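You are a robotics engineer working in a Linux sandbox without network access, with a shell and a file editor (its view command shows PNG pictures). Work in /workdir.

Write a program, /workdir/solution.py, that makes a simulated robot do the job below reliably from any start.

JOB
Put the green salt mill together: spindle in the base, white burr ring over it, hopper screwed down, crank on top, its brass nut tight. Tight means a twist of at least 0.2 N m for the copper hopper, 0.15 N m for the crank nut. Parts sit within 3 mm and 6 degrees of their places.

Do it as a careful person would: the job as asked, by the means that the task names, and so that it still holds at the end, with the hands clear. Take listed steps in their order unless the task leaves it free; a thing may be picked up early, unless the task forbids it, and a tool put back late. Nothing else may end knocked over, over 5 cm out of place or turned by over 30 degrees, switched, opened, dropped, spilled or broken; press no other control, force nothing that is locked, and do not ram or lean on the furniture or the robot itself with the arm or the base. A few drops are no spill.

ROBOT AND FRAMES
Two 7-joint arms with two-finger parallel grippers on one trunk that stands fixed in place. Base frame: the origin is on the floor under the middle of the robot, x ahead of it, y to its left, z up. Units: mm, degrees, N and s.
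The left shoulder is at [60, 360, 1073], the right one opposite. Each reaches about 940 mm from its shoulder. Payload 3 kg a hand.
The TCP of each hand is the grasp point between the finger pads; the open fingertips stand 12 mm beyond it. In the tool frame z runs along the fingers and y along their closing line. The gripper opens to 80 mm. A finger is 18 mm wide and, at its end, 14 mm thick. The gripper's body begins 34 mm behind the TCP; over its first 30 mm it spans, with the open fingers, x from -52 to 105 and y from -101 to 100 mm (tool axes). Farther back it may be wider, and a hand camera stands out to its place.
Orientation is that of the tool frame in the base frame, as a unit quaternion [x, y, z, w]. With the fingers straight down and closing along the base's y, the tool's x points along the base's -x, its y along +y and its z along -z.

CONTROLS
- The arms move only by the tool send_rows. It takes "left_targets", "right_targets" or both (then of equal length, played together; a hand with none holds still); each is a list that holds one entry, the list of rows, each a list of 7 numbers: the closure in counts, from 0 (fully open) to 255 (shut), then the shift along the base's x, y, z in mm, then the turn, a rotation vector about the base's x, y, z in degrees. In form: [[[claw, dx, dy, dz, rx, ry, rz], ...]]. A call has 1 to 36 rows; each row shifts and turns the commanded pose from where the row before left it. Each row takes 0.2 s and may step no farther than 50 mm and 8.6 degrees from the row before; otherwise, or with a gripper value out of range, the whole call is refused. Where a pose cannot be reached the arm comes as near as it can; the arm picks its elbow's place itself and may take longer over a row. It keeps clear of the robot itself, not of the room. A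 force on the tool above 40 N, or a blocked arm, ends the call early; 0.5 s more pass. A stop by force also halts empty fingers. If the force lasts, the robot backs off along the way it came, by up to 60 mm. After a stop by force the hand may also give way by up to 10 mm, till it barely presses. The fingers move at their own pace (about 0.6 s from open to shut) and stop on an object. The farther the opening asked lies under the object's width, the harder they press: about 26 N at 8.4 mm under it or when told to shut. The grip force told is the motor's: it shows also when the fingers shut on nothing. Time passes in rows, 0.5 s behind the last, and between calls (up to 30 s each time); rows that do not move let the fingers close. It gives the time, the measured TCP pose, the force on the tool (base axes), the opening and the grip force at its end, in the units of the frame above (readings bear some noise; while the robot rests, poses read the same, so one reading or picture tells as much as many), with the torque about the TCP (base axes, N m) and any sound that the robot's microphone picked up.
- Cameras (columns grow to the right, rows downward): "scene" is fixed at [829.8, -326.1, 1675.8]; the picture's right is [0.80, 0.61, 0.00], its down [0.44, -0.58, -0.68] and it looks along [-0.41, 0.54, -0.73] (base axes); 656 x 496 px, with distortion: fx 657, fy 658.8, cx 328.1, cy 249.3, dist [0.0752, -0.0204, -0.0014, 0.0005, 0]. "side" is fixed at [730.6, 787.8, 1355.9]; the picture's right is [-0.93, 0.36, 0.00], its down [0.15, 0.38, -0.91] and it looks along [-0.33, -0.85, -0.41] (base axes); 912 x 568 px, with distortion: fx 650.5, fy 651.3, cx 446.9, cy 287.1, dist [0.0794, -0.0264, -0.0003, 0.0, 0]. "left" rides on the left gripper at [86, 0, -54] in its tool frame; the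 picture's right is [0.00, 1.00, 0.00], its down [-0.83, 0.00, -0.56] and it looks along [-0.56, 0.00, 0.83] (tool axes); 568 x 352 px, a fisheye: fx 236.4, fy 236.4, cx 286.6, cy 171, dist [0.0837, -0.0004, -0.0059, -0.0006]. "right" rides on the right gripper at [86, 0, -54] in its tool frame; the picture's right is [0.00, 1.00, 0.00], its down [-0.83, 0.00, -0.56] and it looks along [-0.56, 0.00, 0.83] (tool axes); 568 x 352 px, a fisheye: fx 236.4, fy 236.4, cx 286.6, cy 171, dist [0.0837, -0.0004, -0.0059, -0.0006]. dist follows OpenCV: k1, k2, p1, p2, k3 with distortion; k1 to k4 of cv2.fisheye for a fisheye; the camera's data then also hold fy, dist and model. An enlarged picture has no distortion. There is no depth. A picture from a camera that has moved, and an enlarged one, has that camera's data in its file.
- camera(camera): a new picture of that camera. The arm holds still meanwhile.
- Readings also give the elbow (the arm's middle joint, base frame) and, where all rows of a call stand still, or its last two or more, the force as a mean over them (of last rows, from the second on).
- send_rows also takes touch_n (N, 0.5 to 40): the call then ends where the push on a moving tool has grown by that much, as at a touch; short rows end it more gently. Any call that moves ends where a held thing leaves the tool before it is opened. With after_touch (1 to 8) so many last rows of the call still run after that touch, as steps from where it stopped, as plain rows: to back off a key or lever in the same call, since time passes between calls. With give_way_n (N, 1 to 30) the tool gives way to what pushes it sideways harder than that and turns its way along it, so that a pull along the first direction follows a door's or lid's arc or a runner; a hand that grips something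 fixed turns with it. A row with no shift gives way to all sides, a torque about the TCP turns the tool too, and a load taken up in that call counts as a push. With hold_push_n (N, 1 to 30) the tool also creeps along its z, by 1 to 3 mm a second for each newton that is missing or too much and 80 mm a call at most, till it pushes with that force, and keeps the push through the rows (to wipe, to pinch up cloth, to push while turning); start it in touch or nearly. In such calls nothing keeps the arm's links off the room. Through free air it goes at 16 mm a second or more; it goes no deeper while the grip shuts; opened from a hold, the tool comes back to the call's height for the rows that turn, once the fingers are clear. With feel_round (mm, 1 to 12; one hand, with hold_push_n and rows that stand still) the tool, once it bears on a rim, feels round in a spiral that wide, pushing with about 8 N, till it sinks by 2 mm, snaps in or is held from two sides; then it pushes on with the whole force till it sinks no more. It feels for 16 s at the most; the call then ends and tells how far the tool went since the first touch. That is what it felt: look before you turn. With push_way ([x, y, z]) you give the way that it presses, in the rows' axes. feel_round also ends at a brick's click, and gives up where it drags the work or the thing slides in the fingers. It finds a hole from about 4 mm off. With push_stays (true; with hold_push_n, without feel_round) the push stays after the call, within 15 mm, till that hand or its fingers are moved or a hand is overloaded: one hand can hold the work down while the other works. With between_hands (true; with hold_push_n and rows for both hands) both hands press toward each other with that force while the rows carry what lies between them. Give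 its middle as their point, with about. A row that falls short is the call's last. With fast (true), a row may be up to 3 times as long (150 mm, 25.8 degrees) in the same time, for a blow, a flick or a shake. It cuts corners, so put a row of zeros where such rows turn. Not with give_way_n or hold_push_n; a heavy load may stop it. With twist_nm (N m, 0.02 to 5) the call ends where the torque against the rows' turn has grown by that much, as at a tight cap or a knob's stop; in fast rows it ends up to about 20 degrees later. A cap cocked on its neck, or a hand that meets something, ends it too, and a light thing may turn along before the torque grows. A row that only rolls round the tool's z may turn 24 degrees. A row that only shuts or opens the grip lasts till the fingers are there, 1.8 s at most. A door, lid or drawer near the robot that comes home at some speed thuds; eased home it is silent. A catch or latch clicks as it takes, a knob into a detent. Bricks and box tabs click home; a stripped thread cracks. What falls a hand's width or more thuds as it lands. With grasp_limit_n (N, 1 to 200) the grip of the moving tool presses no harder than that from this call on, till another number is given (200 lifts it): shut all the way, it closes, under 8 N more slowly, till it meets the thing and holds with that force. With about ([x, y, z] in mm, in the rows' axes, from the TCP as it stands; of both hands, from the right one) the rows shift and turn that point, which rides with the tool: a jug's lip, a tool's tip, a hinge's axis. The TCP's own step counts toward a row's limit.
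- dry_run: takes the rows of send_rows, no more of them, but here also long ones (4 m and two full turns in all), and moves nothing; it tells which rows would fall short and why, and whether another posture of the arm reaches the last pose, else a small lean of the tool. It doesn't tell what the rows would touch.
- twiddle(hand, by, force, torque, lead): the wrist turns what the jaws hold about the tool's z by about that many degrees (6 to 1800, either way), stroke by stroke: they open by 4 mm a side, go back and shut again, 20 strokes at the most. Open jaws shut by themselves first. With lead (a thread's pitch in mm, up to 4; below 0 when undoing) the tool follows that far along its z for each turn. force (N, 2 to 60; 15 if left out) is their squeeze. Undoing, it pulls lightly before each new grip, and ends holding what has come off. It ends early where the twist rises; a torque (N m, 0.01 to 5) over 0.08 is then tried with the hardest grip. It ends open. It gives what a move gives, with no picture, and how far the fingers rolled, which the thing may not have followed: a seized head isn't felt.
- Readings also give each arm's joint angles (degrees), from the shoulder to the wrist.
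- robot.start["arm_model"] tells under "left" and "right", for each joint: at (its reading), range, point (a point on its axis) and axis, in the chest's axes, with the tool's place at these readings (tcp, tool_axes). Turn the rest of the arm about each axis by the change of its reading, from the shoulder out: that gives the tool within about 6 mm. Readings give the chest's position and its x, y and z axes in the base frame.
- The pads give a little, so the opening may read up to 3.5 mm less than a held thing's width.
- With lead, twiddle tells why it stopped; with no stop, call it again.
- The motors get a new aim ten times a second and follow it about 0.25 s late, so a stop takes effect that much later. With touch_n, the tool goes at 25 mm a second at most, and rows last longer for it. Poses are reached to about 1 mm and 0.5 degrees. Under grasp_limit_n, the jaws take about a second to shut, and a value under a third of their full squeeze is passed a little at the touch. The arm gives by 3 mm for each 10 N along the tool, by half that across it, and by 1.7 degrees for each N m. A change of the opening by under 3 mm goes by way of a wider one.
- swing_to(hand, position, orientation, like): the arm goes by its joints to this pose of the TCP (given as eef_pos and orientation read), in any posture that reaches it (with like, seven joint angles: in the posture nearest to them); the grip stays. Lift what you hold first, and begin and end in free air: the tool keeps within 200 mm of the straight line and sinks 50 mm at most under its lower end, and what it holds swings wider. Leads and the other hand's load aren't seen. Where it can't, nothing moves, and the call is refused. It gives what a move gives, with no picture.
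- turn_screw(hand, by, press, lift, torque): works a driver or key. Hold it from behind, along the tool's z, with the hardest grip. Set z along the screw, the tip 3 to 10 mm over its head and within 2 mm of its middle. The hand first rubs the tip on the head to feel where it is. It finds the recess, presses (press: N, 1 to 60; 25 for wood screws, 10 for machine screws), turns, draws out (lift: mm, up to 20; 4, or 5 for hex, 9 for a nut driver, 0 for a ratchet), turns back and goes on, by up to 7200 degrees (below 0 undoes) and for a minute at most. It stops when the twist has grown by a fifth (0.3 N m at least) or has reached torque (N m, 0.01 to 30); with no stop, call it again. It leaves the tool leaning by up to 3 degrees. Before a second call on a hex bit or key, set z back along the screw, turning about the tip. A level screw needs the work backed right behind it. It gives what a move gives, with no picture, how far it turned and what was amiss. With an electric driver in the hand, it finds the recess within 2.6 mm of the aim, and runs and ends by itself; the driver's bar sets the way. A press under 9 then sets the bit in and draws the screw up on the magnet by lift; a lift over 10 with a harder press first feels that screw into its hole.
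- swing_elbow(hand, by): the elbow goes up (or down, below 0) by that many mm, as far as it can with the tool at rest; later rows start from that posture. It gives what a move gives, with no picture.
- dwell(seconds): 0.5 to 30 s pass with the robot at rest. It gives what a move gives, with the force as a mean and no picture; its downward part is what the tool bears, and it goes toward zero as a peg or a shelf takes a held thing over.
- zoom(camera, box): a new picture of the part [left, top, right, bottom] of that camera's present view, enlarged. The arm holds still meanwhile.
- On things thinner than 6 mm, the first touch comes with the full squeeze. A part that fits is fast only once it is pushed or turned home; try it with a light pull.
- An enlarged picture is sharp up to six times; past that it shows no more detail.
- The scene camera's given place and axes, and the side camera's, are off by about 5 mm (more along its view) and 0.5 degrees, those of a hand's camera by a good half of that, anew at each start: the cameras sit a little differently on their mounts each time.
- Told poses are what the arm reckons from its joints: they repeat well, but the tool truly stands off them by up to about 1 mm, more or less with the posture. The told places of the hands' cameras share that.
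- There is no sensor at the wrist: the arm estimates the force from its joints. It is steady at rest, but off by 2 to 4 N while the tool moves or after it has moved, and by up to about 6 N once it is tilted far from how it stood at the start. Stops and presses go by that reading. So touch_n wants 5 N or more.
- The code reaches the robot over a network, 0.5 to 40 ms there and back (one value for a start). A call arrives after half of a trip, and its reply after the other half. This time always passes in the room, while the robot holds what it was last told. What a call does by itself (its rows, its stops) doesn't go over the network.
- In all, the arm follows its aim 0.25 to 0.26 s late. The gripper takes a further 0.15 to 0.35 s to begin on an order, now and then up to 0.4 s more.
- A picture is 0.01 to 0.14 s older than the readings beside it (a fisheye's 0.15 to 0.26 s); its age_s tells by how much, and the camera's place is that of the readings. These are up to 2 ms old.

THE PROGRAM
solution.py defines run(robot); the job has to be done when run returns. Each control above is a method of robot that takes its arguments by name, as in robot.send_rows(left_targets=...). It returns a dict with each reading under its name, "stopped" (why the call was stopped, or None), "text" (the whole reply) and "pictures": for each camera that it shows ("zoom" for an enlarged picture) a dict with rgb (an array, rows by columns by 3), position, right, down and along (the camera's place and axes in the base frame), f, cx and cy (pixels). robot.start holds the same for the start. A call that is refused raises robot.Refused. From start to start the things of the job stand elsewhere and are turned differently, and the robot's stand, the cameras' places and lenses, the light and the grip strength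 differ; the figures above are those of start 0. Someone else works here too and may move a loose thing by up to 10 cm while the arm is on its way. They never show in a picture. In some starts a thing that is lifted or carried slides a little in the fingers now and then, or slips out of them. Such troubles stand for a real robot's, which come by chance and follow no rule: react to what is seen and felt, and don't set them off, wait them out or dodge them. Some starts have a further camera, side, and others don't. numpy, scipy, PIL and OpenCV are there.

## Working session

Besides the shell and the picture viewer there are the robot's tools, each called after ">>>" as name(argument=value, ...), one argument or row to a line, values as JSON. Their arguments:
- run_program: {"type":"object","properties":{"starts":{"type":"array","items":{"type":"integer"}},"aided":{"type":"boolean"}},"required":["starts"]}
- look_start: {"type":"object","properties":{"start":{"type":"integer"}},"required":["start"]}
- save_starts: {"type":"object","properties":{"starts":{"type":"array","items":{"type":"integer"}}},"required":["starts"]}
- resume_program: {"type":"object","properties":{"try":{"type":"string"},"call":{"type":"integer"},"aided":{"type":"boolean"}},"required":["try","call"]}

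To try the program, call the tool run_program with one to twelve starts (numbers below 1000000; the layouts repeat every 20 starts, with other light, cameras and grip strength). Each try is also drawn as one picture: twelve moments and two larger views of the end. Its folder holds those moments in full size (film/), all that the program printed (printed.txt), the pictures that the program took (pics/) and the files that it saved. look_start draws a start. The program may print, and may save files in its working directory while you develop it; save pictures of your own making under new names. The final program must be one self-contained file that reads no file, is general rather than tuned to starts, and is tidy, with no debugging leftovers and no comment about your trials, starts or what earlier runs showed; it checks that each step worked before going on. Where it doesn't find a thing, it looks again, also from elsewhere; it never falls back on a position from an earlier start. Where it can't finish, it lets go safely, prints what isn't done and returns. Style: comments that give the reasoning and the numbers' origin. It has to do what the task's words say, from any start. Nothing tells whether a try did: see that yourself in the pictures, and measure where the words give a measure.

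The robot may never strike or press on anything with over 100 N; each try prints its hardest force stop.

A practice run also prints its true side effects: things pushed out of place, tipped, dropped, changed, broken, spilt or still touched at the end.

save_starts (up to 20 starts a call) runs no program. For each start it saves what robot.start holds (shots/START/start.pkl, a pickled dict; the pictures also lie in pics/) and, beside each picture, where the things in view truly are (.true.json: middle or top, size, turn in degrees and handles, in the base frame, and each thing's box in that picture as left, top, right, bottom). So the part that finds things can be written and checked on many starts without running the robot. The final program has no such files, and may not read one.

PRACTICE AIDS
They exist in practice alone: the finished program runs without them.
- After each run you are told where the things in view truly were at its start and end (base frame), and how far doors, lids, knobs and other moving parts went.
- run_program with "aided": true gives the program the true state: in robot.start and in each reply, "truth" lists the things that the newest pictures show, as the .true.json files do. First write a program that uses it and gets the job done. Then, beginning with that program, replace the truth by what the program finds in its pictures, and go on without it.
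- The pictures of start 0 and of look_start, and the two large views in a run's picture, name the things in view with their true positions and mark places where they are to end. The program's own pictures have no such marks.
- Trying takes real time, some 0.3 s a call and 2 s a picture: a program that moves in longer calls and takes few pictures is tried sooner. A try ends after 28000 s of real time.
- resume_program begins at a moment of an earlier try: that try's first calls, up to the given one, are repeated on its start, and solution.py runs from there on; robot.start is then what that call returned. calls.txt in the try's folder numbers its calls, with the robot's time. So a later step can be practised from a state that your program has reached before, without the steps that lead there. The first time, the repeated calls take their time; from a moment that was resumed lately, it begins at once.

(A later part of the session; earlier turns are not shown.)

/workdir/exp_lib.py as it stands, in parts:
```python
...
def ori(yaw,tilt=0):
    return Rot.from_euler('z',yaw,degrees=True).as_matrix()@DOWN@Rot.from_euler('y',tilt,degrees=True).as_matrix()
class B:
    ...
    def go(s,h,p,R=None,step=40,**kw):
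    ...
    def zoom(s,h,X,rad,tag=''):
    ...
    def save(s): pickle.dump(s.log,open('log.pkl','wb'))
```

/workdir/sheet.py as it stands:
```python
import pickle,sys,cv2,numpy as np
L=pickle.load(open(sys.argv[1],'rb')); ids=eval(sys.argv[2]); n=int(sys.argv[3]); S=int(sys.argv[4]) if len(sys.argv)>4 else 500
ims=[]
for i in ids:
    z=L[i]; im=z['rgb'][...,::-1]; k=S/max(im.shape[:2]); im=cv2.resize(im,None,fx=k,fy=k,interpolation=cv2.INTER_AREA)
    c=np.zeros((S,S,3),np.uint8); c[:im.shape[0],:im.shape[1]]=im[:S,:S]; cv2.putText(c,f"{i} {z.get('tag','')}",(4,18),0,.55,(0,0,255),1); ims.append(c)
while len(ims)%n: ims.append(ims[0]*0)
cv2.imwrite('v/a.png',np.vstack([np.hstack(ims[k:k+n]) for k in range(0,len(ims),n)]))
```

View /workdir/v/a.png

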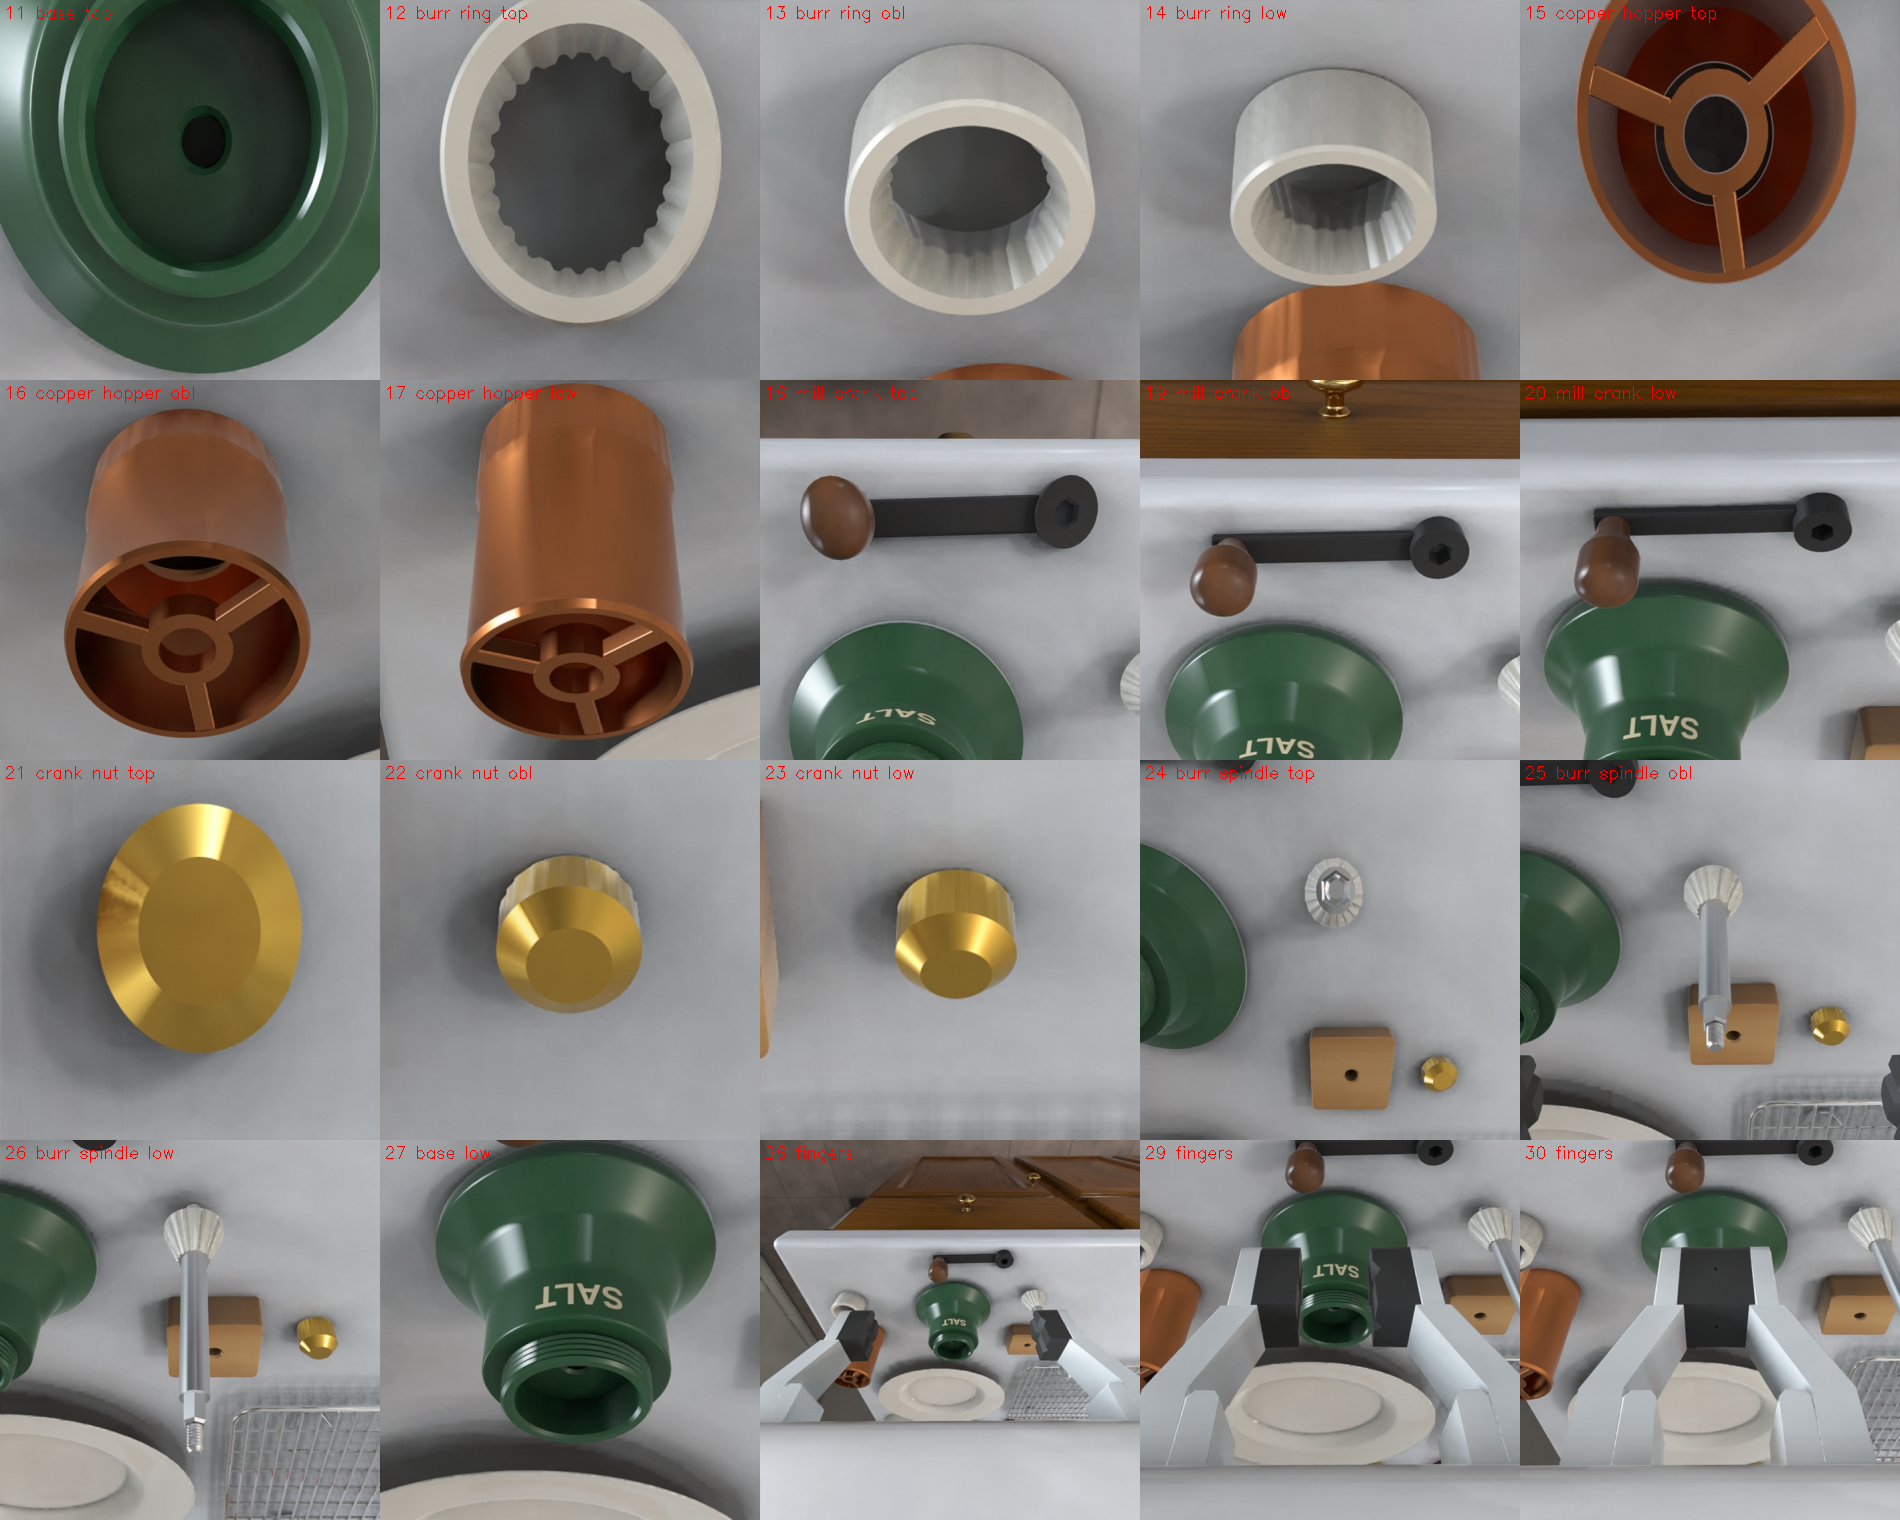

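```bash
cd /workdir
cat > vis0.py <<'E'
import numpy as np, cv2
from scipy.spatial.transform import Rotation as Rot
from scipy.optimize import least_squares
from scipy.ndimage import map_coordinates
class View:
    def __init__(s,p):
        s.rgb=p['rgb']; R=np.array([p['right'],p['down'],p['along']],float); u,_,vt=np.linalg.svd(R); s.R0=u@vt
        s.t0=np.array(p['position'],float); s.f=p['f']; s.c=np.array([p['cx'],p['cy']]); s.fix(np.zeros(6))
        s.img=cv2.GaussianBlur(np.sqrt(s.rgb.astype(np.float32)/255+.01),(0,0),1.0)
    def fix(s,k):
        s.R=Rot.from_rotvec(k[3:],degrees=True).as_matrix()@s.R0; s.t=s.t0+s.R0.T@k[:3]
    def proj(s,P):
        c=(P-s.t)@s.R.T; return s.f*c[...,:2]/c[...,2:]+s.c
    def search(s,u,n,w):
        st=np.arange(-w-1,w+1.01,.5); q=u[:,None]+st[None,:,None]*n[:,None]
        v=cv2.remap(s.img,q[...,0].astype(np.float32),q[...,1].astype(np.float32),cv2.INTER_CUBIC,borderMode=cv2.BORDER_REPLICATE)
        g=np.linalg.norm(v[:,2:]-v[:,:-2],axis=2); st=st[1:-1]
        pk=(g[:,1:-1]>=g[:,2:])&(g[:,1:-1]>g[:,:-2])
        sc=g[:,1:-1]*pk*np.exp(-.5*(st[1:-1]/w)**2); i=sc.argmax(1)+1; r=np.arange(len(u))
        a,b,c=g[r,i-1],g[r,i],g[r,i+1]; d=st[i]+.5*.5*(a-c)/np.minimum(a-2*b+c,-1e-9)
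        H,W=s.rgb.shape[:2]
        ok=(sc.max(1)>0.004)&(u[:,0]>3)&(u[:,0]<W-4)&(u[:,1]>3)&(u[:,1]<H-4)
        return d,ok,b
def circ(c,r,z,a): return np.c_[c[0]+r*np.cos(a),c[1]+r*np.sin(a),np.full(len(a),c[2]+z)]
E
cat > ov.py <<'E'
from vis0 import *
import pickle,sys
L=pickle.load(open('runs/005_start0/log.pkl','rb'))
def axial(v,c,rmax,z0,z1,k=8,grid=5):
    d=v.t-c; d[2]=0; d/=np.linalg.norm(d); e=np.array([-d[1],d[0],0])
    r=np.arange(-rmax,rmax,1/k); z=np.arange(z1,z0,-1/k)
    P=c+r[None,:,None]*e+z[:,None,None]*np.array([0,0,1.]); u=v.proj(P).astype(np.float32)
    im=cv2.remap(v.rgb,u[...,0],u[...,1],cv2.INTER_CUBIC)[...,::-1].copy()
    im=(255*(im/255.)**.7).astype(np.uint8)
    for zz in np.arange(np.ceil(z0/grid)*grid,z1,grid):
        y=int((z1-zz)*k); cv2.putText(im,f'{zz:g}',(0,y+4),0,.4,(0,0,255))
        for rr in np.arange(-np.floor(rmax/grid)*grid,rmax,grid): cv2.circle(im,(int((rr+rmax)*k),y),1,(255,0,255) if rr else (0,255,255),-1)
    return im
if __name__=='__main__':
    ims=[axial(View(L[27]),np.array([527,154,918.]),60,-20,100,7),axial(View(L[26]),np.array([494,262,918.]),20,0,120,7),axial(View(L[17]),np.array([589,11,918.]),35,-20,100,7)]
    cv2.imwrite('v/a.png',np.hstack([i[:840] for i in ims]))
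E
python3 ov.py
```

```text
(no output)
```

View /workdir/v/a.png

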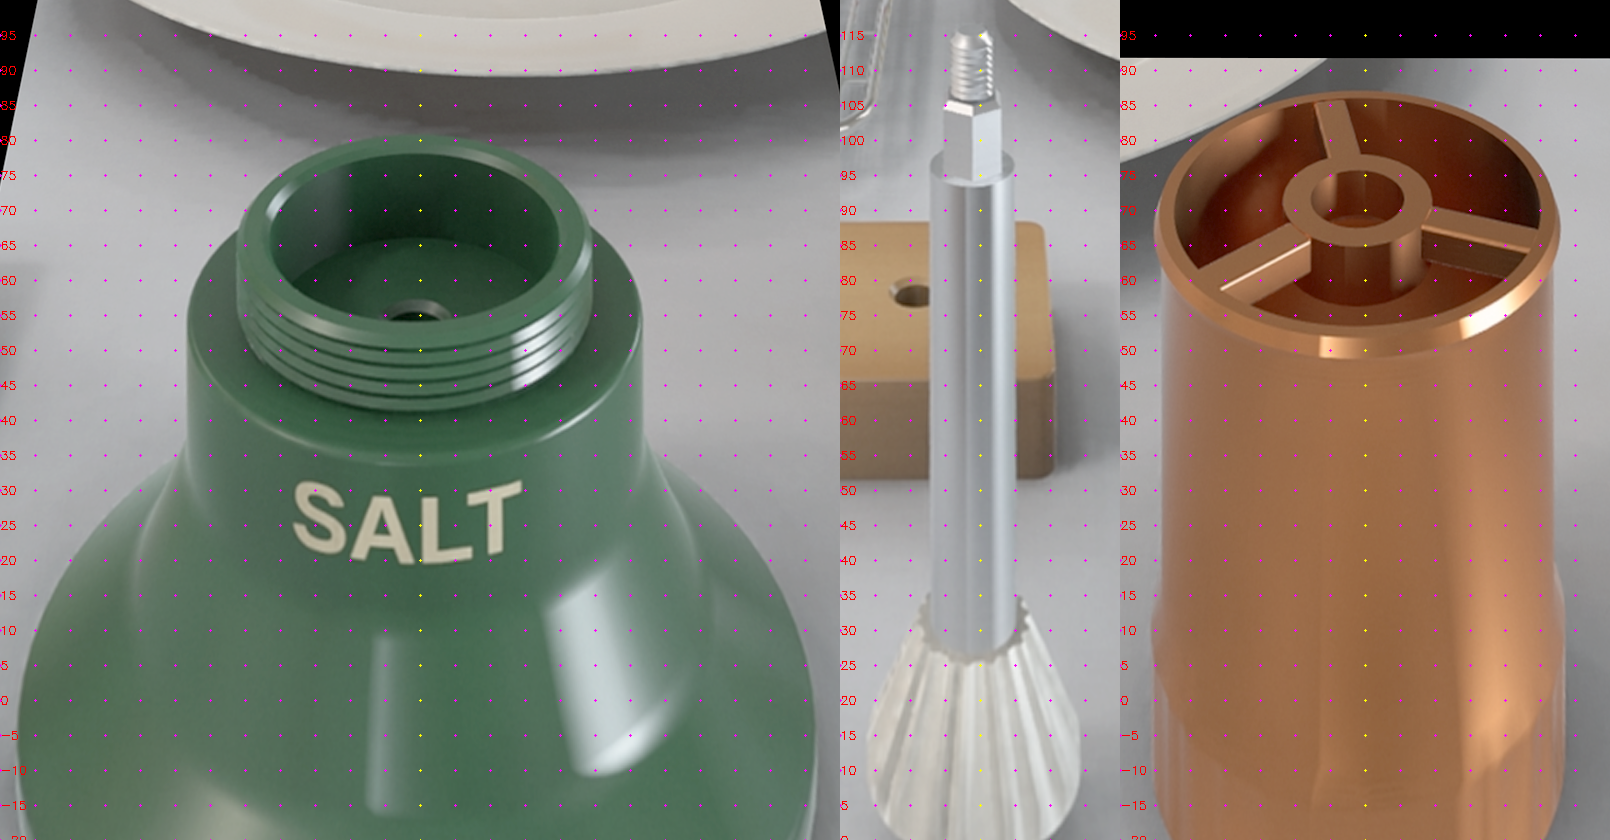

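```bash
cd /workdir; cat exp_lib.py - > solution.py <<'E'
def run(robot):
    b=B(robot); T={t['name']:t for t in robot.start['truth']}
    h='left'
    # side view of the right hand
    b.go('right',[560,-150,1150],ori(90))
    b.go(h,[400,-150+250,1230],ori(0))
    b.go('right',[600,-130,1150],ori(0))
    b.go(h,[560,150,1230],ori(-90,56))
    b.zoom(h,[600,-130,1200],150,'hand side')
    b.zoom(h,[600,-130,1180],70,'hand side')
    b.go('right',[600,-130,1150],ori(90))
    b.zoom(h,[600,-130,1200],150,'hand front')
    b.go('right',[600,-130,1150],ori(0))
    b.go('right',[450,-420,1200],ori(0))
    b.go(h,[450,200,1230],ori(0))
    b.go(h,[400,154,1100],ori(0,56))
    for n,x in (('salt mill base',420),('burr ring',440),('copper hopper',480),('mill crank',370),('burr spindle',410)):
        q=np.array(T[n]['centre']); r=max(T[n]['size'])*.56+4
        b.go(h,[x,q[1],1100]); b.go(h,[x,q[1],1020]); b.zoom(h,q,r,n+' level')
        if n=='burr spindle':
            b.zoom(h,q+[0,0,42],22,n+' level');b.zoom(h,q-[0,0,42],22,n+' level')
        b.go(h,[x,q[1],1100]);
    q=np.array(T['crank nut']['centre'])
    b.go(h,[400,380,1100]);b.go(h,[500,380,1040]);b.zoom(h,q,25,'nut level')
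    b.save()
E
```

```text
(no output)
```

>>> run_program(
  starts=[0],
  aided=true,
)

```text
start 0: the program ran to its end; ended at 50 s after 37 calls; force stops 1, the hardest at 40 N; side effects: none; picture: runs/006_start0/film.png
truly, at the start (base frame, mm): salt mill base middle [527.0, 154.0, 953.0], turned -92.0 degrees; burr spindle middle [494.0, 262.0, 976.0], turned -29.0 degrees; burr ring middle [514.0, 5.0, 929.0], turned 69.0 degrees; mill crank middle [436.0, 176.0, 937.0], turned -89.0 degrees; copper hopper middle [589.0, 11.0, 955.0], turned 10.0 degrees; crank nut middle [603.0, 340.0, 926.0], turned -10.0 degrees; spindle block middle [597.0, 275.0, 928.0], turned -90.0 degrees
truly, at the end (base frame, mm): salt mill base middle [527.0, 154.0, 953.0], turned -92.0 degrees; burr spindle middle [559.0, 216.0, 928.0], turned 72.0 degrees; burr ring middle [514.0, 5.0, 929.0], turned 69.0 degrees; mill crank middle [436.0, 176.0, 937.0], turned -89.0 degrees; copper hopper middle [589.0, 11.0, 955.0], turned 10.0 degrees; crank nut middle [603.0, 340.0, 926.0], turned -10.0 degrees; spindle block middle [602.0, 281.0, 928.0], turned -92.0 degrees; cooling rack middle [805.0, 490.0, 927.0], turned -90.0 degrees; end drawer middle [625.0, 178.0, 770.0], slid to 0.0 (shut 0.0, open 400.0); linen drawer middle [625.0, 636.0, 770.0], slid to 0.0 (shut 0.0, open 400.0); dinner plate middle [795.0, 130.0, 930.0], turned -90.0 degrees
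truly, parts that move: end drawer slides from 0 (shut) to 400 (open) mm: 0 at the start, 0 to 0 on the way, 0 at the end; linen drawer slides from 0 (shut) to 400 (open) mm: 0 at the start, 0 to 0 on the way, 0 at the end
[ 440.    5. 1100.] err [-0.3 -0.1  0.1] [0. 0. 0.] F [-1.2, -0.7, 0.7] [-0.01, -0.03, 0.27] [158.0, -53.9, -101.2, 87.3, -3.6, 110.4, 65.3]
go left [ 440.    5. 1020.] err [0.1 0.1 0.2] [ 0.05  0.1  -0.16] F [-1.8, -2.3, 2.3] [0.21, -0.41, 0.2] [158.4, -57.6, -105.5, 92.7, -8.2, 103.5, 61.6]
go left [ 440.    5. 1100.] err [ 0.   0.  -0.9] [-0.1   0.    0.05] F [-0.4, -1.9, 0.3] [0.16, -0.09, -0.03] [158.1, -53.9, -101.3, 87.3, -3.7, 110.4, 65.2]
go left [ 480.   11. 1100.] err [-0.5  0.2 -0.1] [0. 0. 0.] F [-0.6, -1.7, 1.3] [0.16, -0.21, 0.2] [163.3, -57.0, -104.5, 76.3, -6.1, 116.5, 64.0]
go left [ 480.   11. 1020.] err [0.3 0.  0.1] [0. 0. 0.] F [-0.8, -2.5, 1.4] [0.13, -0.14, 0.05] [162.5, -60.9, -107.7, 82.3, -10.7, 109.5, 60.4]
refused [233, 364, 340, 352] 364 is not a number from 0 to 352
go left [ 480.   11. 1100.] err [ 0.  -0.2  0.5] [-0.  -0.1  0. ] F [-0.4, -1.5, 0.6] [0.05, -0.06, 0.15] [163.3, -57.2, -104.1, 76.1, -6.4, 116.5, 64.3]
go left [ 370.  176. 1100.] err [ 0.5 -0.1 -0.5] [0.05 0.   0.1 ] F [-1.6, -2.1, 0.1] [0.12, -0.1, 0.14] [117.4, -49.0, -82.1, 118.7, -4.2, 110.1, 57.5]
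go left [ 370.  176. 1020.] err [-0.4 -0.3 -0.3] [-0.05 -0.   -0.1 ] F [-1.2, -1.5, 1.1] [-0.01, -0.08, -0.11] [120.6, -50.9, -90.3, 124.0, -10.1, 102.1, 54.1]
go left [ 370.  176. 1100.] err [-0.4  0.   0.5] [0.05 0.   0.1 ] F [-0.9, -1.2, -1.1] [0.02, 0.03, 0.08] [117.3, -49.0, -81.9, 118.8, -4.1, 110.2, 57.6]
go left [ 410.  262. 1100.] err [ 0.5  0.3 -0.5] [-0.05 -0.   -0.1 ] F [-1.6, -2.3, 0.5] [0.07, -0.21, -0.13] [112.1, -50.6, -84.4, 113.1, -10.5, 119.3, 51.0]
STOP stopped in row 3 (left hand): the force on the tool passed its limit at 40 N (the readings are from after the stop); the commanded pose is now the measured one
go left [ 410.  262. 1020.] err [-0.3 -0.9 22. ] [-0.21  0.51 -0.15] F [-0.7, -1.8, 1.6] [0.14, -0.28, 0.24] [113.9, -53.7, -89.5, 117.1, -15.1, 113.9, 49.6]
refused [254, 389, 322, 352] 389 is not a number from 0 to 352
go left [ 410.  262. 1100.] err [0.9 0.  0.3] [-0.   -0.16  0.  ] F [-1.9, -3.6, -1.1] [0.06, -0.08, -0.32] [112.5, -51.3, -84.5, 112.8, -10.5, 119.7, 51.3]
go left [ 400  380 1100] err [-0.8 -0.2 -0.3] [-0.05  0.05  0.15] F [-1.0, -2.0, 0.9] [0.07, -0.13, -0.11] [98.1, -54.9, -80.9, 114.4, -18.6, 128.6, 43.7]
go left [ 500  380 1040] err [0.4 0.4 0.3] [-0.05  0.1  -0.1 ] F [-2.1, -2.0, 1.4] [0.06, -0.23, 0.12] [118.5, -59.4, -96.7, 95.1, -27.5, 129.6, 38.8]
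refused [216, 355, 264, 352] 355 is not a number from 0 to 352
```

```bash
cd /workdir; sed -i "s/Rot.from_euler('y',tilt,degrees=True)/Rot.from_euler('y',-tilt,degrees=True)/" exp_lib.py solution.py; sed -i "s/('burr spindle',410)/('burr spindle',400)/" solution.py
```

```text
(no output)
```

>>> run_program(
  starts=[0],
  aided=true,
)

```text
start 0: the program ran to its end; ended at 46 s after 37 calls; force stops 0; side effects: none; picture: runs/007_start0/film.png
truly, at the start (base frame, mm): salt mill base middle [527.0, 154.0, 953.0], turned -92.0 degrees; burr spindle middle [494.0, 262.0, 976.0], turned -29.0 degrees; burr ring middle [514.0, 5.0, 929.0], turned 69.0 degrees; mill crank middle [436.0, 176.0, 937.0], turned -89.0 degrees; copper hopper middle [589.0, 11.0, 955.0], turned 10.0 degrees; crank nut middle [603.0, 340.0, 926.0], turned -10.0 degrees; spindle block middle [597.0, 275.0, 928.0], turned -90.0 degrees
truly, at the end (base frame, mm): salt mill base middle [527.0, 154.0, 953.0], turned -92.0 degrees; burr spindle middle [494.0, 262.0, 976.0], turned -29.0 degrees; burr ring middle [514.0, 5.0, 929.0], turned 69.0 degrees; mill crank middle [436.0, 176.0, 937.0], turned -89.0 degrees; copper hopper middle [589.0, 11.0, 955.0], turned 10.0 degrees; crank nut middle [603.0, 340.0, 926.0], turned -10.0 degrees; spindle block middle [597.0, 275.0, 928.0], turned -90.0 degrees; cooling rack middle [805.0, 490.0, 927.0], turned -90.0 degrees; end drawer middle [625.0, 178.0, 770.0], slid to 0.0 (shut 0.0, open 400.0); linen drawer middle [625.0, 636.0, 770.0], slid to 0.0 (shut 0.0, open 400.0); dinner plate middle [795.0, 130.0, 930.0], turned -90.0 degrees
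truly, parts that move: end drawer slides from 0 (shut) to 400 (open) mm: 0 at the start, 0 to 0 on the way, 0 at the end; linen drawer slides from 0 (shut) to 400 (open) mm: 0 at the start, 0 to 0 on the way, 0 at the end
.33] [-5.1, -50.6, 43.3, 170.9, -7.4, 2.6, 47.5]
go left [ 420.  154. 1020.] err [ 0.1 -0.4  0.4] [-0.01 -0.1   0.26] F [-0.7, -2.0, -0.5] [0.23, -0.07, 0.19] [-22.8, -48.5, 61.8, 173.8, -19.2, -13.2, 67.2]
go left [ 420.  154. 1100.] err [-0.8  0.1 -0.7] [ 0.05  0.1  -0.1 ] F [0.2, -1.2, -1.8] [0.31, 0.05, 0.31] [-4.1, -49.8, 39.1, 170.4, -20.8, 3.3, 57.3]
go left [ 440.    5. 1100.] err [ 0.4 -0.4 -0.2] [ 0.  -0.1 -0. ] F [0.1, 0.2, -0.8] [0.19, 0.14, 0.18] [-20.5, -42.2, 66.4, 148.5, -18.2, 12.1, 69.8]
go left [ 440.    5. 1020.] err [-0.1  0.5  0.1] [-0.05 -0.    0.1 ] F [0.0, -1.5, 1.0] [0.2, 0.11, 0.3] [-32.5, -46.4, 81.4, 151.7, -17.6, 1.8, 78.0]
go left [ 440.    5. 1100.] err [0.6 0.4 0.3] [-0.   0.1  0. ] F [-0.3, -0.7, -2.1] [0.22, 0.02, 0.32] [-20.0, -41.5, 65.5, 148.5, -20.4, 12.2, 71.3]
go left [ 480.   11. 1100.] err [-0.4 -0.5  0.6] [ 0.  -0.1 -0. ] F [-0.6, -1.3, -0.9] [0.32, -0.06, 0.36] [-29.1, -38.6, 69.2, 145.0, -22.4, 8.9, 70.4]
go left [ 480.   11. 1020.] err [ 0.  -0.1 -0.8] [0. 0. 0.] F [-0.2, -1.8, 0.3] [0.38, -0.04, 0.29] [-42.4, -44.7, 84.8, 147.8, -21.2, -1.7, 78.2]
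go left [ 480.   11. 1100.] err [ 0.7 -0.4  0.2] [ 0.05  0.1  -0.1 ] F [-1.0, -1.2, -0.9] [0.35, -0.01, 0.1] [-29.5, -38.7, 69.6, 145.0, -21.6, 8.7, 69.7]
go left [ 370.  176. 1100.] err [-0.2 -0.2  0.2] [-0.1   0.15 -0.05] F [-0.2, -2.1, -1.3] [0.36, -0.12, 0.31] [27.7, -55.3, 6.6, 173.7, -62.8, 25.1, 84.0]
go left [ 370.  176. 1020.] err [-0.2  0.4  0.1] [-0.21 -0.16  0.15] F [0.8, -1.1, 1.0] [0.14, 0.13, 0.27] [25.8, -42.1, 6.9, 173.6, -93.8, 22.4, 116.9]
go left [ 370.  176. 1100.] err [ 0.  -0.2  0.1] [ 0.11 -0.   -0.2 ] F [0.1, -1.1, -1.4] [0.41, -0.06, 0.27] [50.8, -55.6, -12.8, 171.7, -78.7, 42.5, 92.8]
go left [ 400.  262. 1100.] err [-11.8 -39.4  -1.4] [-0.05  0.41  0.1 ] F [0.1, -0.4, -1.4] [0.25, -0.1, 0.14] [57.3, -65.5, -29.9, 173.8, -89.0, 50.2, 86.5]
go left [ 400.  262. 1020.] err [-10.7 -38.8  76.5] [ 0.15 -0.15  0.21] F [0.3, 0.3, -0.1] [0.16, 0.07, 0.03] [57.8, -65.5, -30.8, 173.8, -90.0, 50.7, 86.9]
go left [ 400.  262. 1100.] err [ -6.4 -30.   -2.5] [0. 0. 0.] F [-0.1, -2.0, -0.5] [0.33, 0.12, 0.3] [57.6, -67.0, -33.0, 173.9, -91.3, 51.0, 85.2]
go left [ 400  380 1100] err [  -4.8 -145.6   -2.2] [0. 0. 0.] F [-0.6, -2.4, -2.1] [0.28, -0.12, 0.33] [54.9, -65.6, -31.9, 173.8, -90.7, 48.1, 84.9]
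go left [ 500  380 1040] err [-0.1  0.8 -0.9] [-0.15  0.41 -0.21] F [0.1, -1.9, -1.8] [0.29, -0.14, 0.47] [51.1, -50.0, -67.5, 158.9, -124.5, 24.8, 85.7]
```

```bash
cd /workdir; python3 sheet.py runs/007_start0/log.pkl "range(0,11)" 4 480
```

```text
(no output)
```

View /workdir/v/a.png

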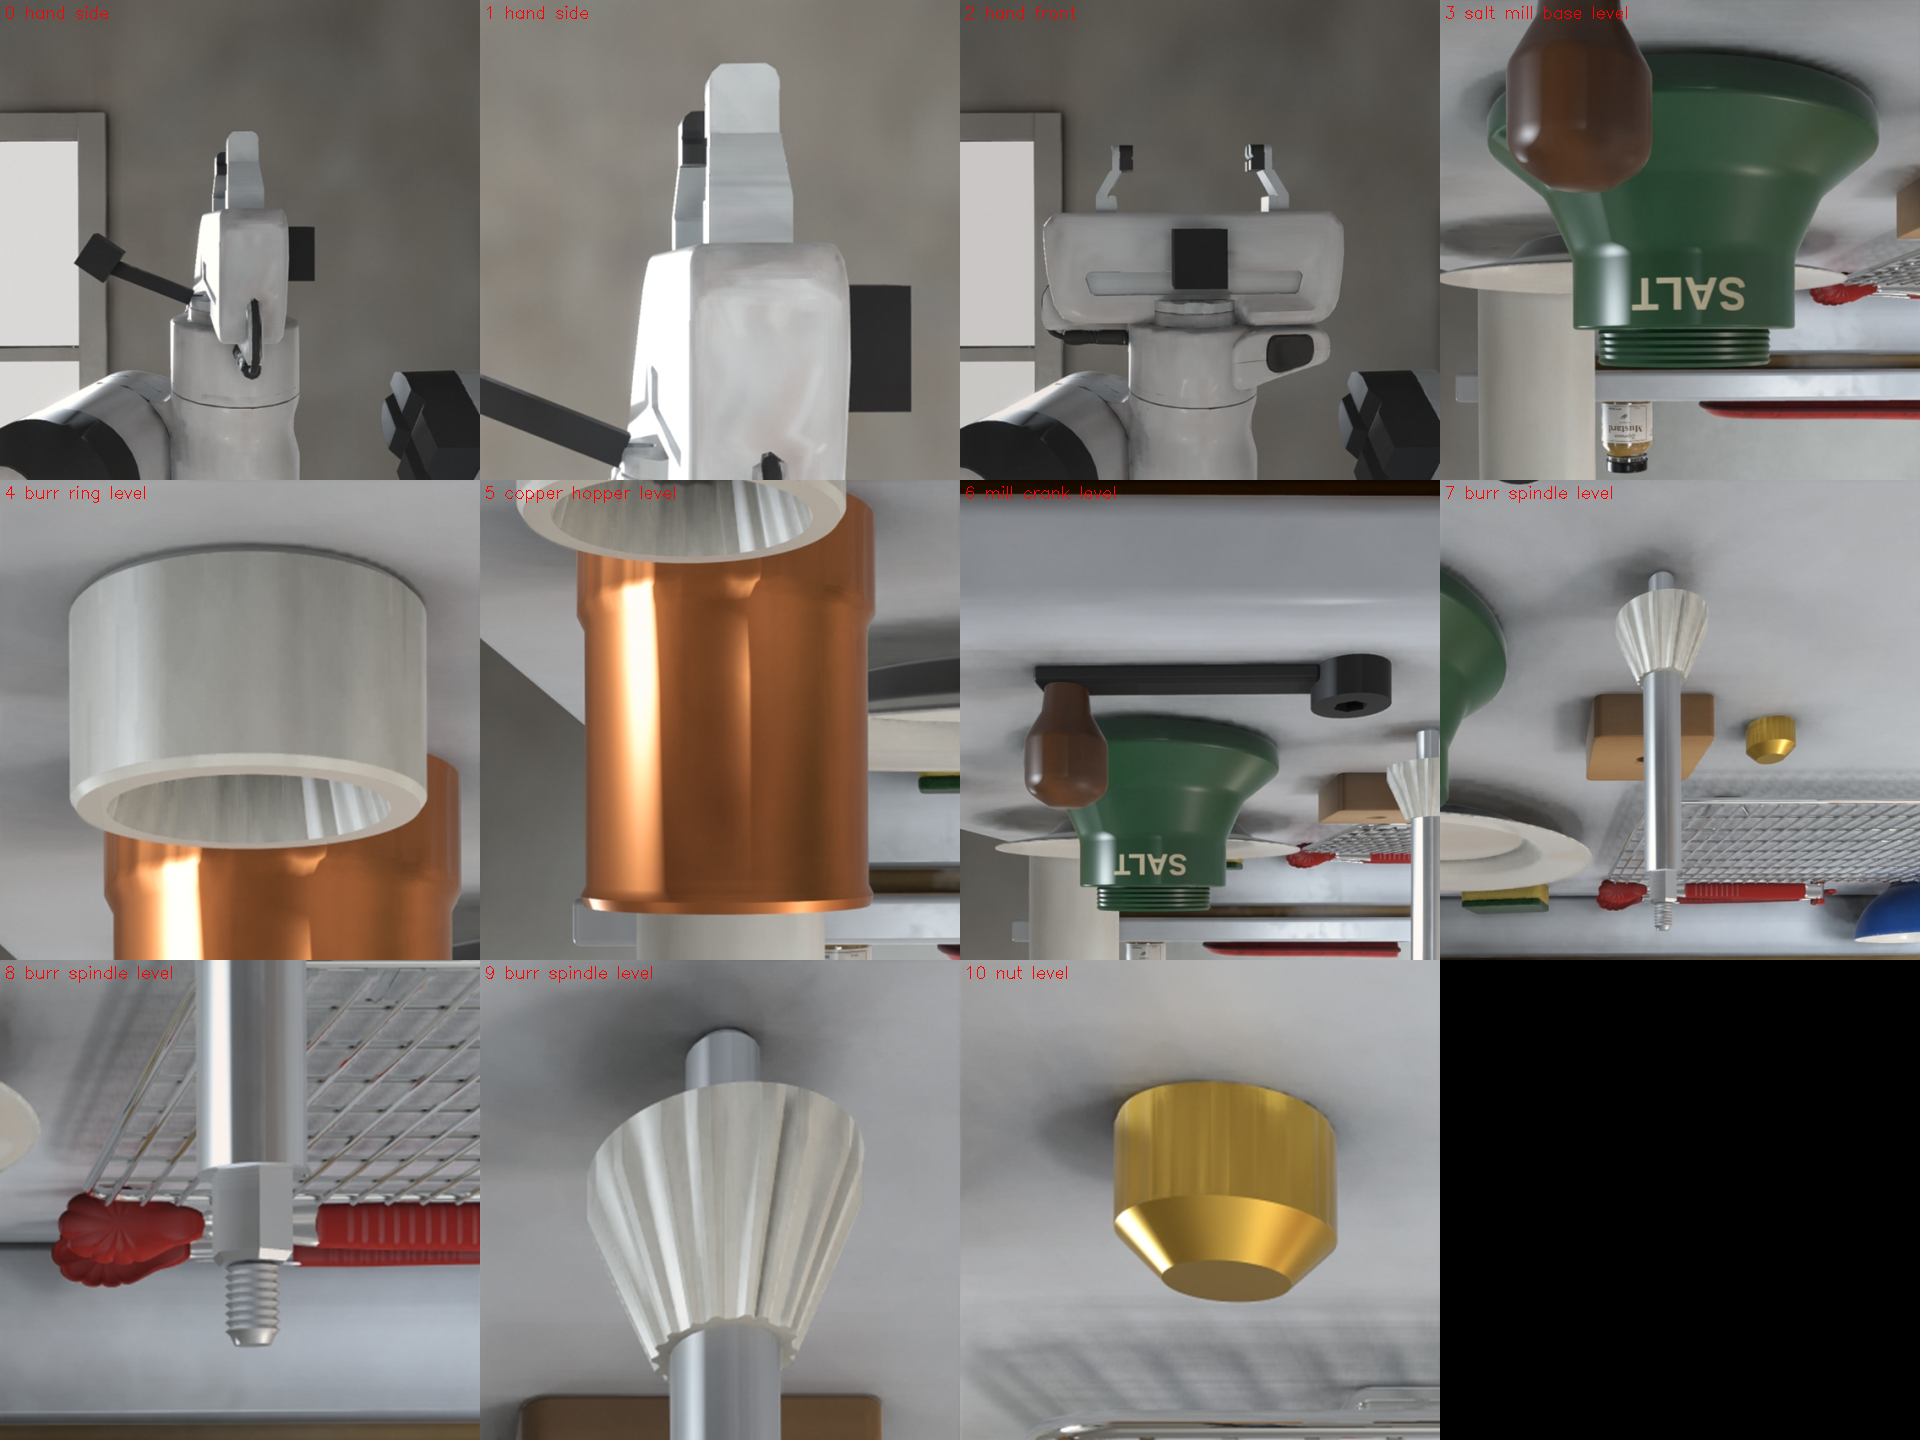

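```bash
cd /workdir; cat > ba.py <<'E'
from vis0 import *
import pickle,sys
L=pickle.load(open('runs/005_start0/log.pkl','rb')); L2=pickle.load(open('runs/007_start0/log.pkl','rb'))
# profiles: polygon vertices (r,z); edges: circles at vertices, sides between vertices
M={
'base':dict(c=[527,154],poly=[(0,0),(53,0),(55,2),(55,8),(38,24),(32,40),(32,57),(31,58),(25,58),(25,68.5),(23.5,70),(20.5,70),(20.5,50),(5.5,50),(4.3,49),(4.3,36),(0,36)],circ=[2,3,6,9,11,12,13,14],side=[5],views=L[:12]+[L[27],L2[3]]),
'ring':dict(c=[514,5],poly=[(15.5,0),(19,0),(20,1),(20,21),(19,22),(16,22),(13,10)],circ=[2,3,4,5],side=[2],views=L[12:15]+[L2[4]]),
'hopper':dict(c=[589,11],poly=[(25.5,0),(29,0),(29,18),(27.5,20),(27.5,71),(28.3,73),(27.3,74),(25,74),(25,30),(16,14),(25.5,12)],extra=[[(6.5,74),(10.3,74),(10.3,72),(8,72),(8,62),(6.5,62)]],circ=[1,5,6,7,11,12],side=[1,3],views=L[15:18]+[L2[5]]),
'nut':dict(c=[603,340],poly=[(0,0),(12,0),(12,12),(7,17),(0,17)],circ=[1,2,3],side=[1],views=L[21:24]+[L2[10]]),
'spindle':dict(c=[494,262],poly=[(0,0),(3,0),(4,1),(4,12),(15,12),(15,14),(7.5,33),(6,33),(6,97),(4,97),(4,107),(3,107),(3,116),(2,117),(0,117)],circ=[4,8,13],side=[2,7],views=L[24:27]+L2[7:10]),
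}
def solid(m):
    k=8; im=np.zeros((130*k,60*k),np.uint8)
    for p in [m['poly']]+m.get('extra',[]): cv2.fillPoly(im,[np.round(np.array(p)*k).astype(np.int32)],1)
    im=np.hstack([im[:,::-1],im]); im=cv2.erode(im,np.ones((7,7)),borderValue=0)[:,60*k:]
    return im
def visible(m,c,P,eye):
    S=m.setdefault('S',solid(m)); d=eye-P; d/=np.linalg.norm(d,axis=1)[:,None]
    Q=P[:,None]+np.arange(.5,130,.5)[None,:,None]*d[:,None]-c
    r=(np.hypot(Q[...,0],Q[...,1])*8).astype(int); z=(Q[...,2]*8).astype(int); ok=(r<S.shape[1])&(z>=0)&(z<S.shape[0])
    return ~(ok&(S[np.clip(z,0,S.shape[0]-1),np.minimum(r,S.shape[1]-1)]>0)).any(1)
A=np.linspace(0,2*np.pi,90,endpoint=False)
def pts(m,V,c,eye):
    P=[];T=[];I=[]
    for i in m['circ']:
        P.append(circ(c,*V[i],A)); T.append(np.c_[-np.sin(A),np.cos(A),0*A]); I+=[i]*len(A)
    d=eye-c; D=np.hypot(d[0],d[1]); a0=np.arctan2(d[1],d[0])
    for i in m['side']:
        r=V[i][0]; t=np.linspace(.1,.9,15)
        for s in(-1,1):
            a=a0+s*np.arccos(min(1,r/D)); z=V[i][1]+t*(V[i+1][1]-V[i][1])
            P.append(np.c_[0*t+c[0]+r*np.cos(a),0*t+c[1]+r*np.sin(a),c[2]+z]); T.append(np.tile([0,0,1.],(15,1))); I+=[100+i]*15
    return np.vstack(P),np.vstack(T),np.array(I)
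x=dict(k=np.zeros(6))
for n,m in M.items():
    m['V']=np.array(m['poly']+sum(m.get('extra',[]),[]),float); m['v']=[View(z) for z in m['views']]
    x[n+'V']=m['V'].copy(); x[n+'c']=np.array(m['c'],float); x[n+'j']=np.zeros((len(m['v']),3))
keys=list(x); x0={k:v.copy() for k,v in x.items()}
def pack(x): return np.concatenate([x[k].ravel() for k in keys])
def unpack(p):
    o={};i=0
    for k in keys: o[k]=p[i:i+x0[k].size].reshape(x0[k].shape); i+=x0[k].size
    return o
def res(p,obs,sv):
    x=unpack(p); R=[]
    for (n,j,sel,nn,q) in obs:
        m=M[n]; v=m['v'][j]; v.fix(x['k']); c=np.r_[x[n+'c'],918]+x[n+'j'][j]
        P,_,_=pts(m,x[n+'V'],c,v.t); R.append(((v.proj(P[sel])-q)*nn).sum(1))
    R=np.concatenate(R); return R
def prior(p,sv):
    x=unpack(p); return np.concatenate([((x[k]-x0[k])/(sv if k.endswith('V') else .04 if k.endswith('j') else 5)).ravel() for k in keys])
p=pack(x)
for w,sv in [(3,.001),(2,.001),(1.5,.001),(1,.001),(1,.1),(.8,.2),(.6,.3),(.5,.3),(.4,.3),(.3,.3)]:
    x=unpack(p); obs=[]
    for n,m in M.items():
        for j,v in enumerate(m['v']):
            v.fix(x['k']); c=np.r_[x[n+'c'],918]+x[n+'j'][j]; P,T,I=pts(m,x[n+'V'],c,v.t); u=v.proj(P); t=v.proj(P+.01*T)-u; t/=np.linalg.norm(t,axis=1)[:,None]; nn=np.c_[-t[:,1],t[:,0]]
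            sc=v.f/((c-v.t)@v.R[2]); d,ok,g=v.search(u,nn,max(2,round(w*sc))); ok&=visible(m,c,P,v.t)
            obs.append((n,j,ok,nn[ok],(u+d[:,None]*nn)[ok]))
    for it in range(2):
        r=res(p,obs,sv); s=max(.5,w*1.5); W=1/np.sqrt(1+(r/s)**2)
        J=np.array([(res(p+1e-3*e,obs,sv)-r)*1e3 for e in np.eye(len(p))]).T if it==0 else J
        Jp=np.diag((prior(p+1,sv)-prior(p,sv)))
        p=p-np.linalg.lstsq(np.vstack([J*W[:,None],Jp]),np.r_[r*W,prior(p,sv)],rcond=None)[0]
    print(w,np.median(abs(r)),np.round(p[:6],2))
x=unpack(p); ims=[]
for n,m in M.items():
    print(n,np.round(x[n+'c'],2),{i:np.round(x[n+'V'][i],2).tolist() for i in sorted(set(m['circ']+m['side']))}); print(np.round(x[n+'j'],2).tolist())
    for j,v in enumerate(m['v']):
        v.fix(x['k']); c=np.r_[x[n+'c'],918]+x[n+'j'][j]; P,T,I=pts(m,x[n+'V'],c,v.t); ok=visible(m,c,P,v.t); im=(255*(v.rgb/255)**.7).astype(np.uint8)
        for u in v.proj(P[ok]): cv2.circle(im,tuple(np.round(u*16).astype(int)),14,(255,0,0),-1,cv2.LINE_AA,4)
        ims.append(dict(rgb=im,tag=n))
pickle.dump(ims,open('v/o.pkl','wb')); print(len(ims))
E
time python3 ba.py; python3 sheet.py v/o.pkl "[0,11,12,13,15,19,23,27,30]" 3 568
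```

```text
3 4.4282270989596455 [-0.15 -0.75  0.36  0.33  0.03 -0.02]
2 2.7222076093060483 [-0.1  -1.27  0.54  0.52  0.07  0.02]
1.5 1.822412554667417 [-0.47 -1.38  0.51  0.57 -0.03 -0.01]
1 1.2890958482355976 [-0.76 -1.39  0.44  0.6  -0.11 -0.05]
1 1.1144079698880094 [-0.87 -1.37  0.75  0.61 -0.14 -0.07]
0.8 0.9274609300849179 [-1.02 -1.3   0.75  0.61 -0.18 -0.09]
0.6 0.7695677517388828 [-1.09 -1.26  0.76  0.61 -0.2  -0.09]
0.5 0.7075269278212765 [-1.13 -1.27  0.76  0.62 -0.21 -0.09]
0.4 0.6921394457272642 [-1.18 -1.29  0.77  0.62 -0.22 -0.09]
0.3 0.7045458875514055 [-1.21 -1.33  0.8   0.62 -0.23 -0.1 ]
base [526.23 154.54] {2: [54.53, 2.16], 3: [55.09, 7.78], 5: [31.88, 40.0], 6: [31.62, 58.18], 9: [24.58, 68.87], 11: [20.5, 69.88], 12: [20.36, 50.21], 13: [5.08, 51.33], 14: [4.39, 49.89]}
[[0.06, 0.08, 0.03], [-0.05, 0.05, -0.04], [0.0, -0.01, 0.01], [-0.03, -0.07, 0.01], [-0.07, 0.09, -0.03], [0.12, 0.07, 0.06], [-0.05, -0.09, -0.02], [0.07, -0.05, 0.02], [0.06, -0.01, -0.01], [-0.11, -0.1, 0.02], [-0.07, -0.04, -0.04], [0.03, 0.09, 0.0], [0.03, -0.01, 0.04], [-0.0, -0.01, 0.01]]
ring [513.47   5.24] {2: [19.93, 0.22], 3: [19.85, 21.01], 4: [19.17, 21.68], 5: [15.86, 21.71]}
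[[0.01, 0.26, 0.0], [0.06, 0.04, 0.03], [-0.06, -0.19, -0.08], [-0.01, -0.1, 0.02]]
hopper [589.08  11.09] {1: [28.87, -0.44], 3: [27.47, 20.0], 5: [28.02, 72.77], 6: [27.08, 73.76], 7: [25.12, 73.63], 11: [6.34, 73.28], 12: [10.83, 73.26]}
[[0.01, -0.09, 0.0], [-0.01, -0.08, -0.01], [0.0, 0.2, -0.01], [0.0, -0.03, -0.04]]
nut [601.72 340.33] {1: [11.7, -0.03], 2: [11.98, 11.72], 3: [6.99, 16.82]}
[[-0.06, -0.14, -0.0], [0.02, -0.28, 0.01], [0.0, 0.19, 0.01], [0.04, 0.22, -0.02]]
spindle [494.59 262.76] {2: [4.04, 1.0], 4: [15.09, 13.02], 7: [6.12, 33.0], 8: [6.0, 97.09], 13: [1.83, 116.44]}
[[-0.0, -0.04, -0.0], [-0.01, -0.0, -0.0], [0.01, -0.04, 0.04], [0.01, -0.03, -0.01], [-0.02, 0.08, -0.06], [0.02, 0.05, 0.04]]
32
real	0m21.025s
user	0m22.674s
sys	0m0.420s
```

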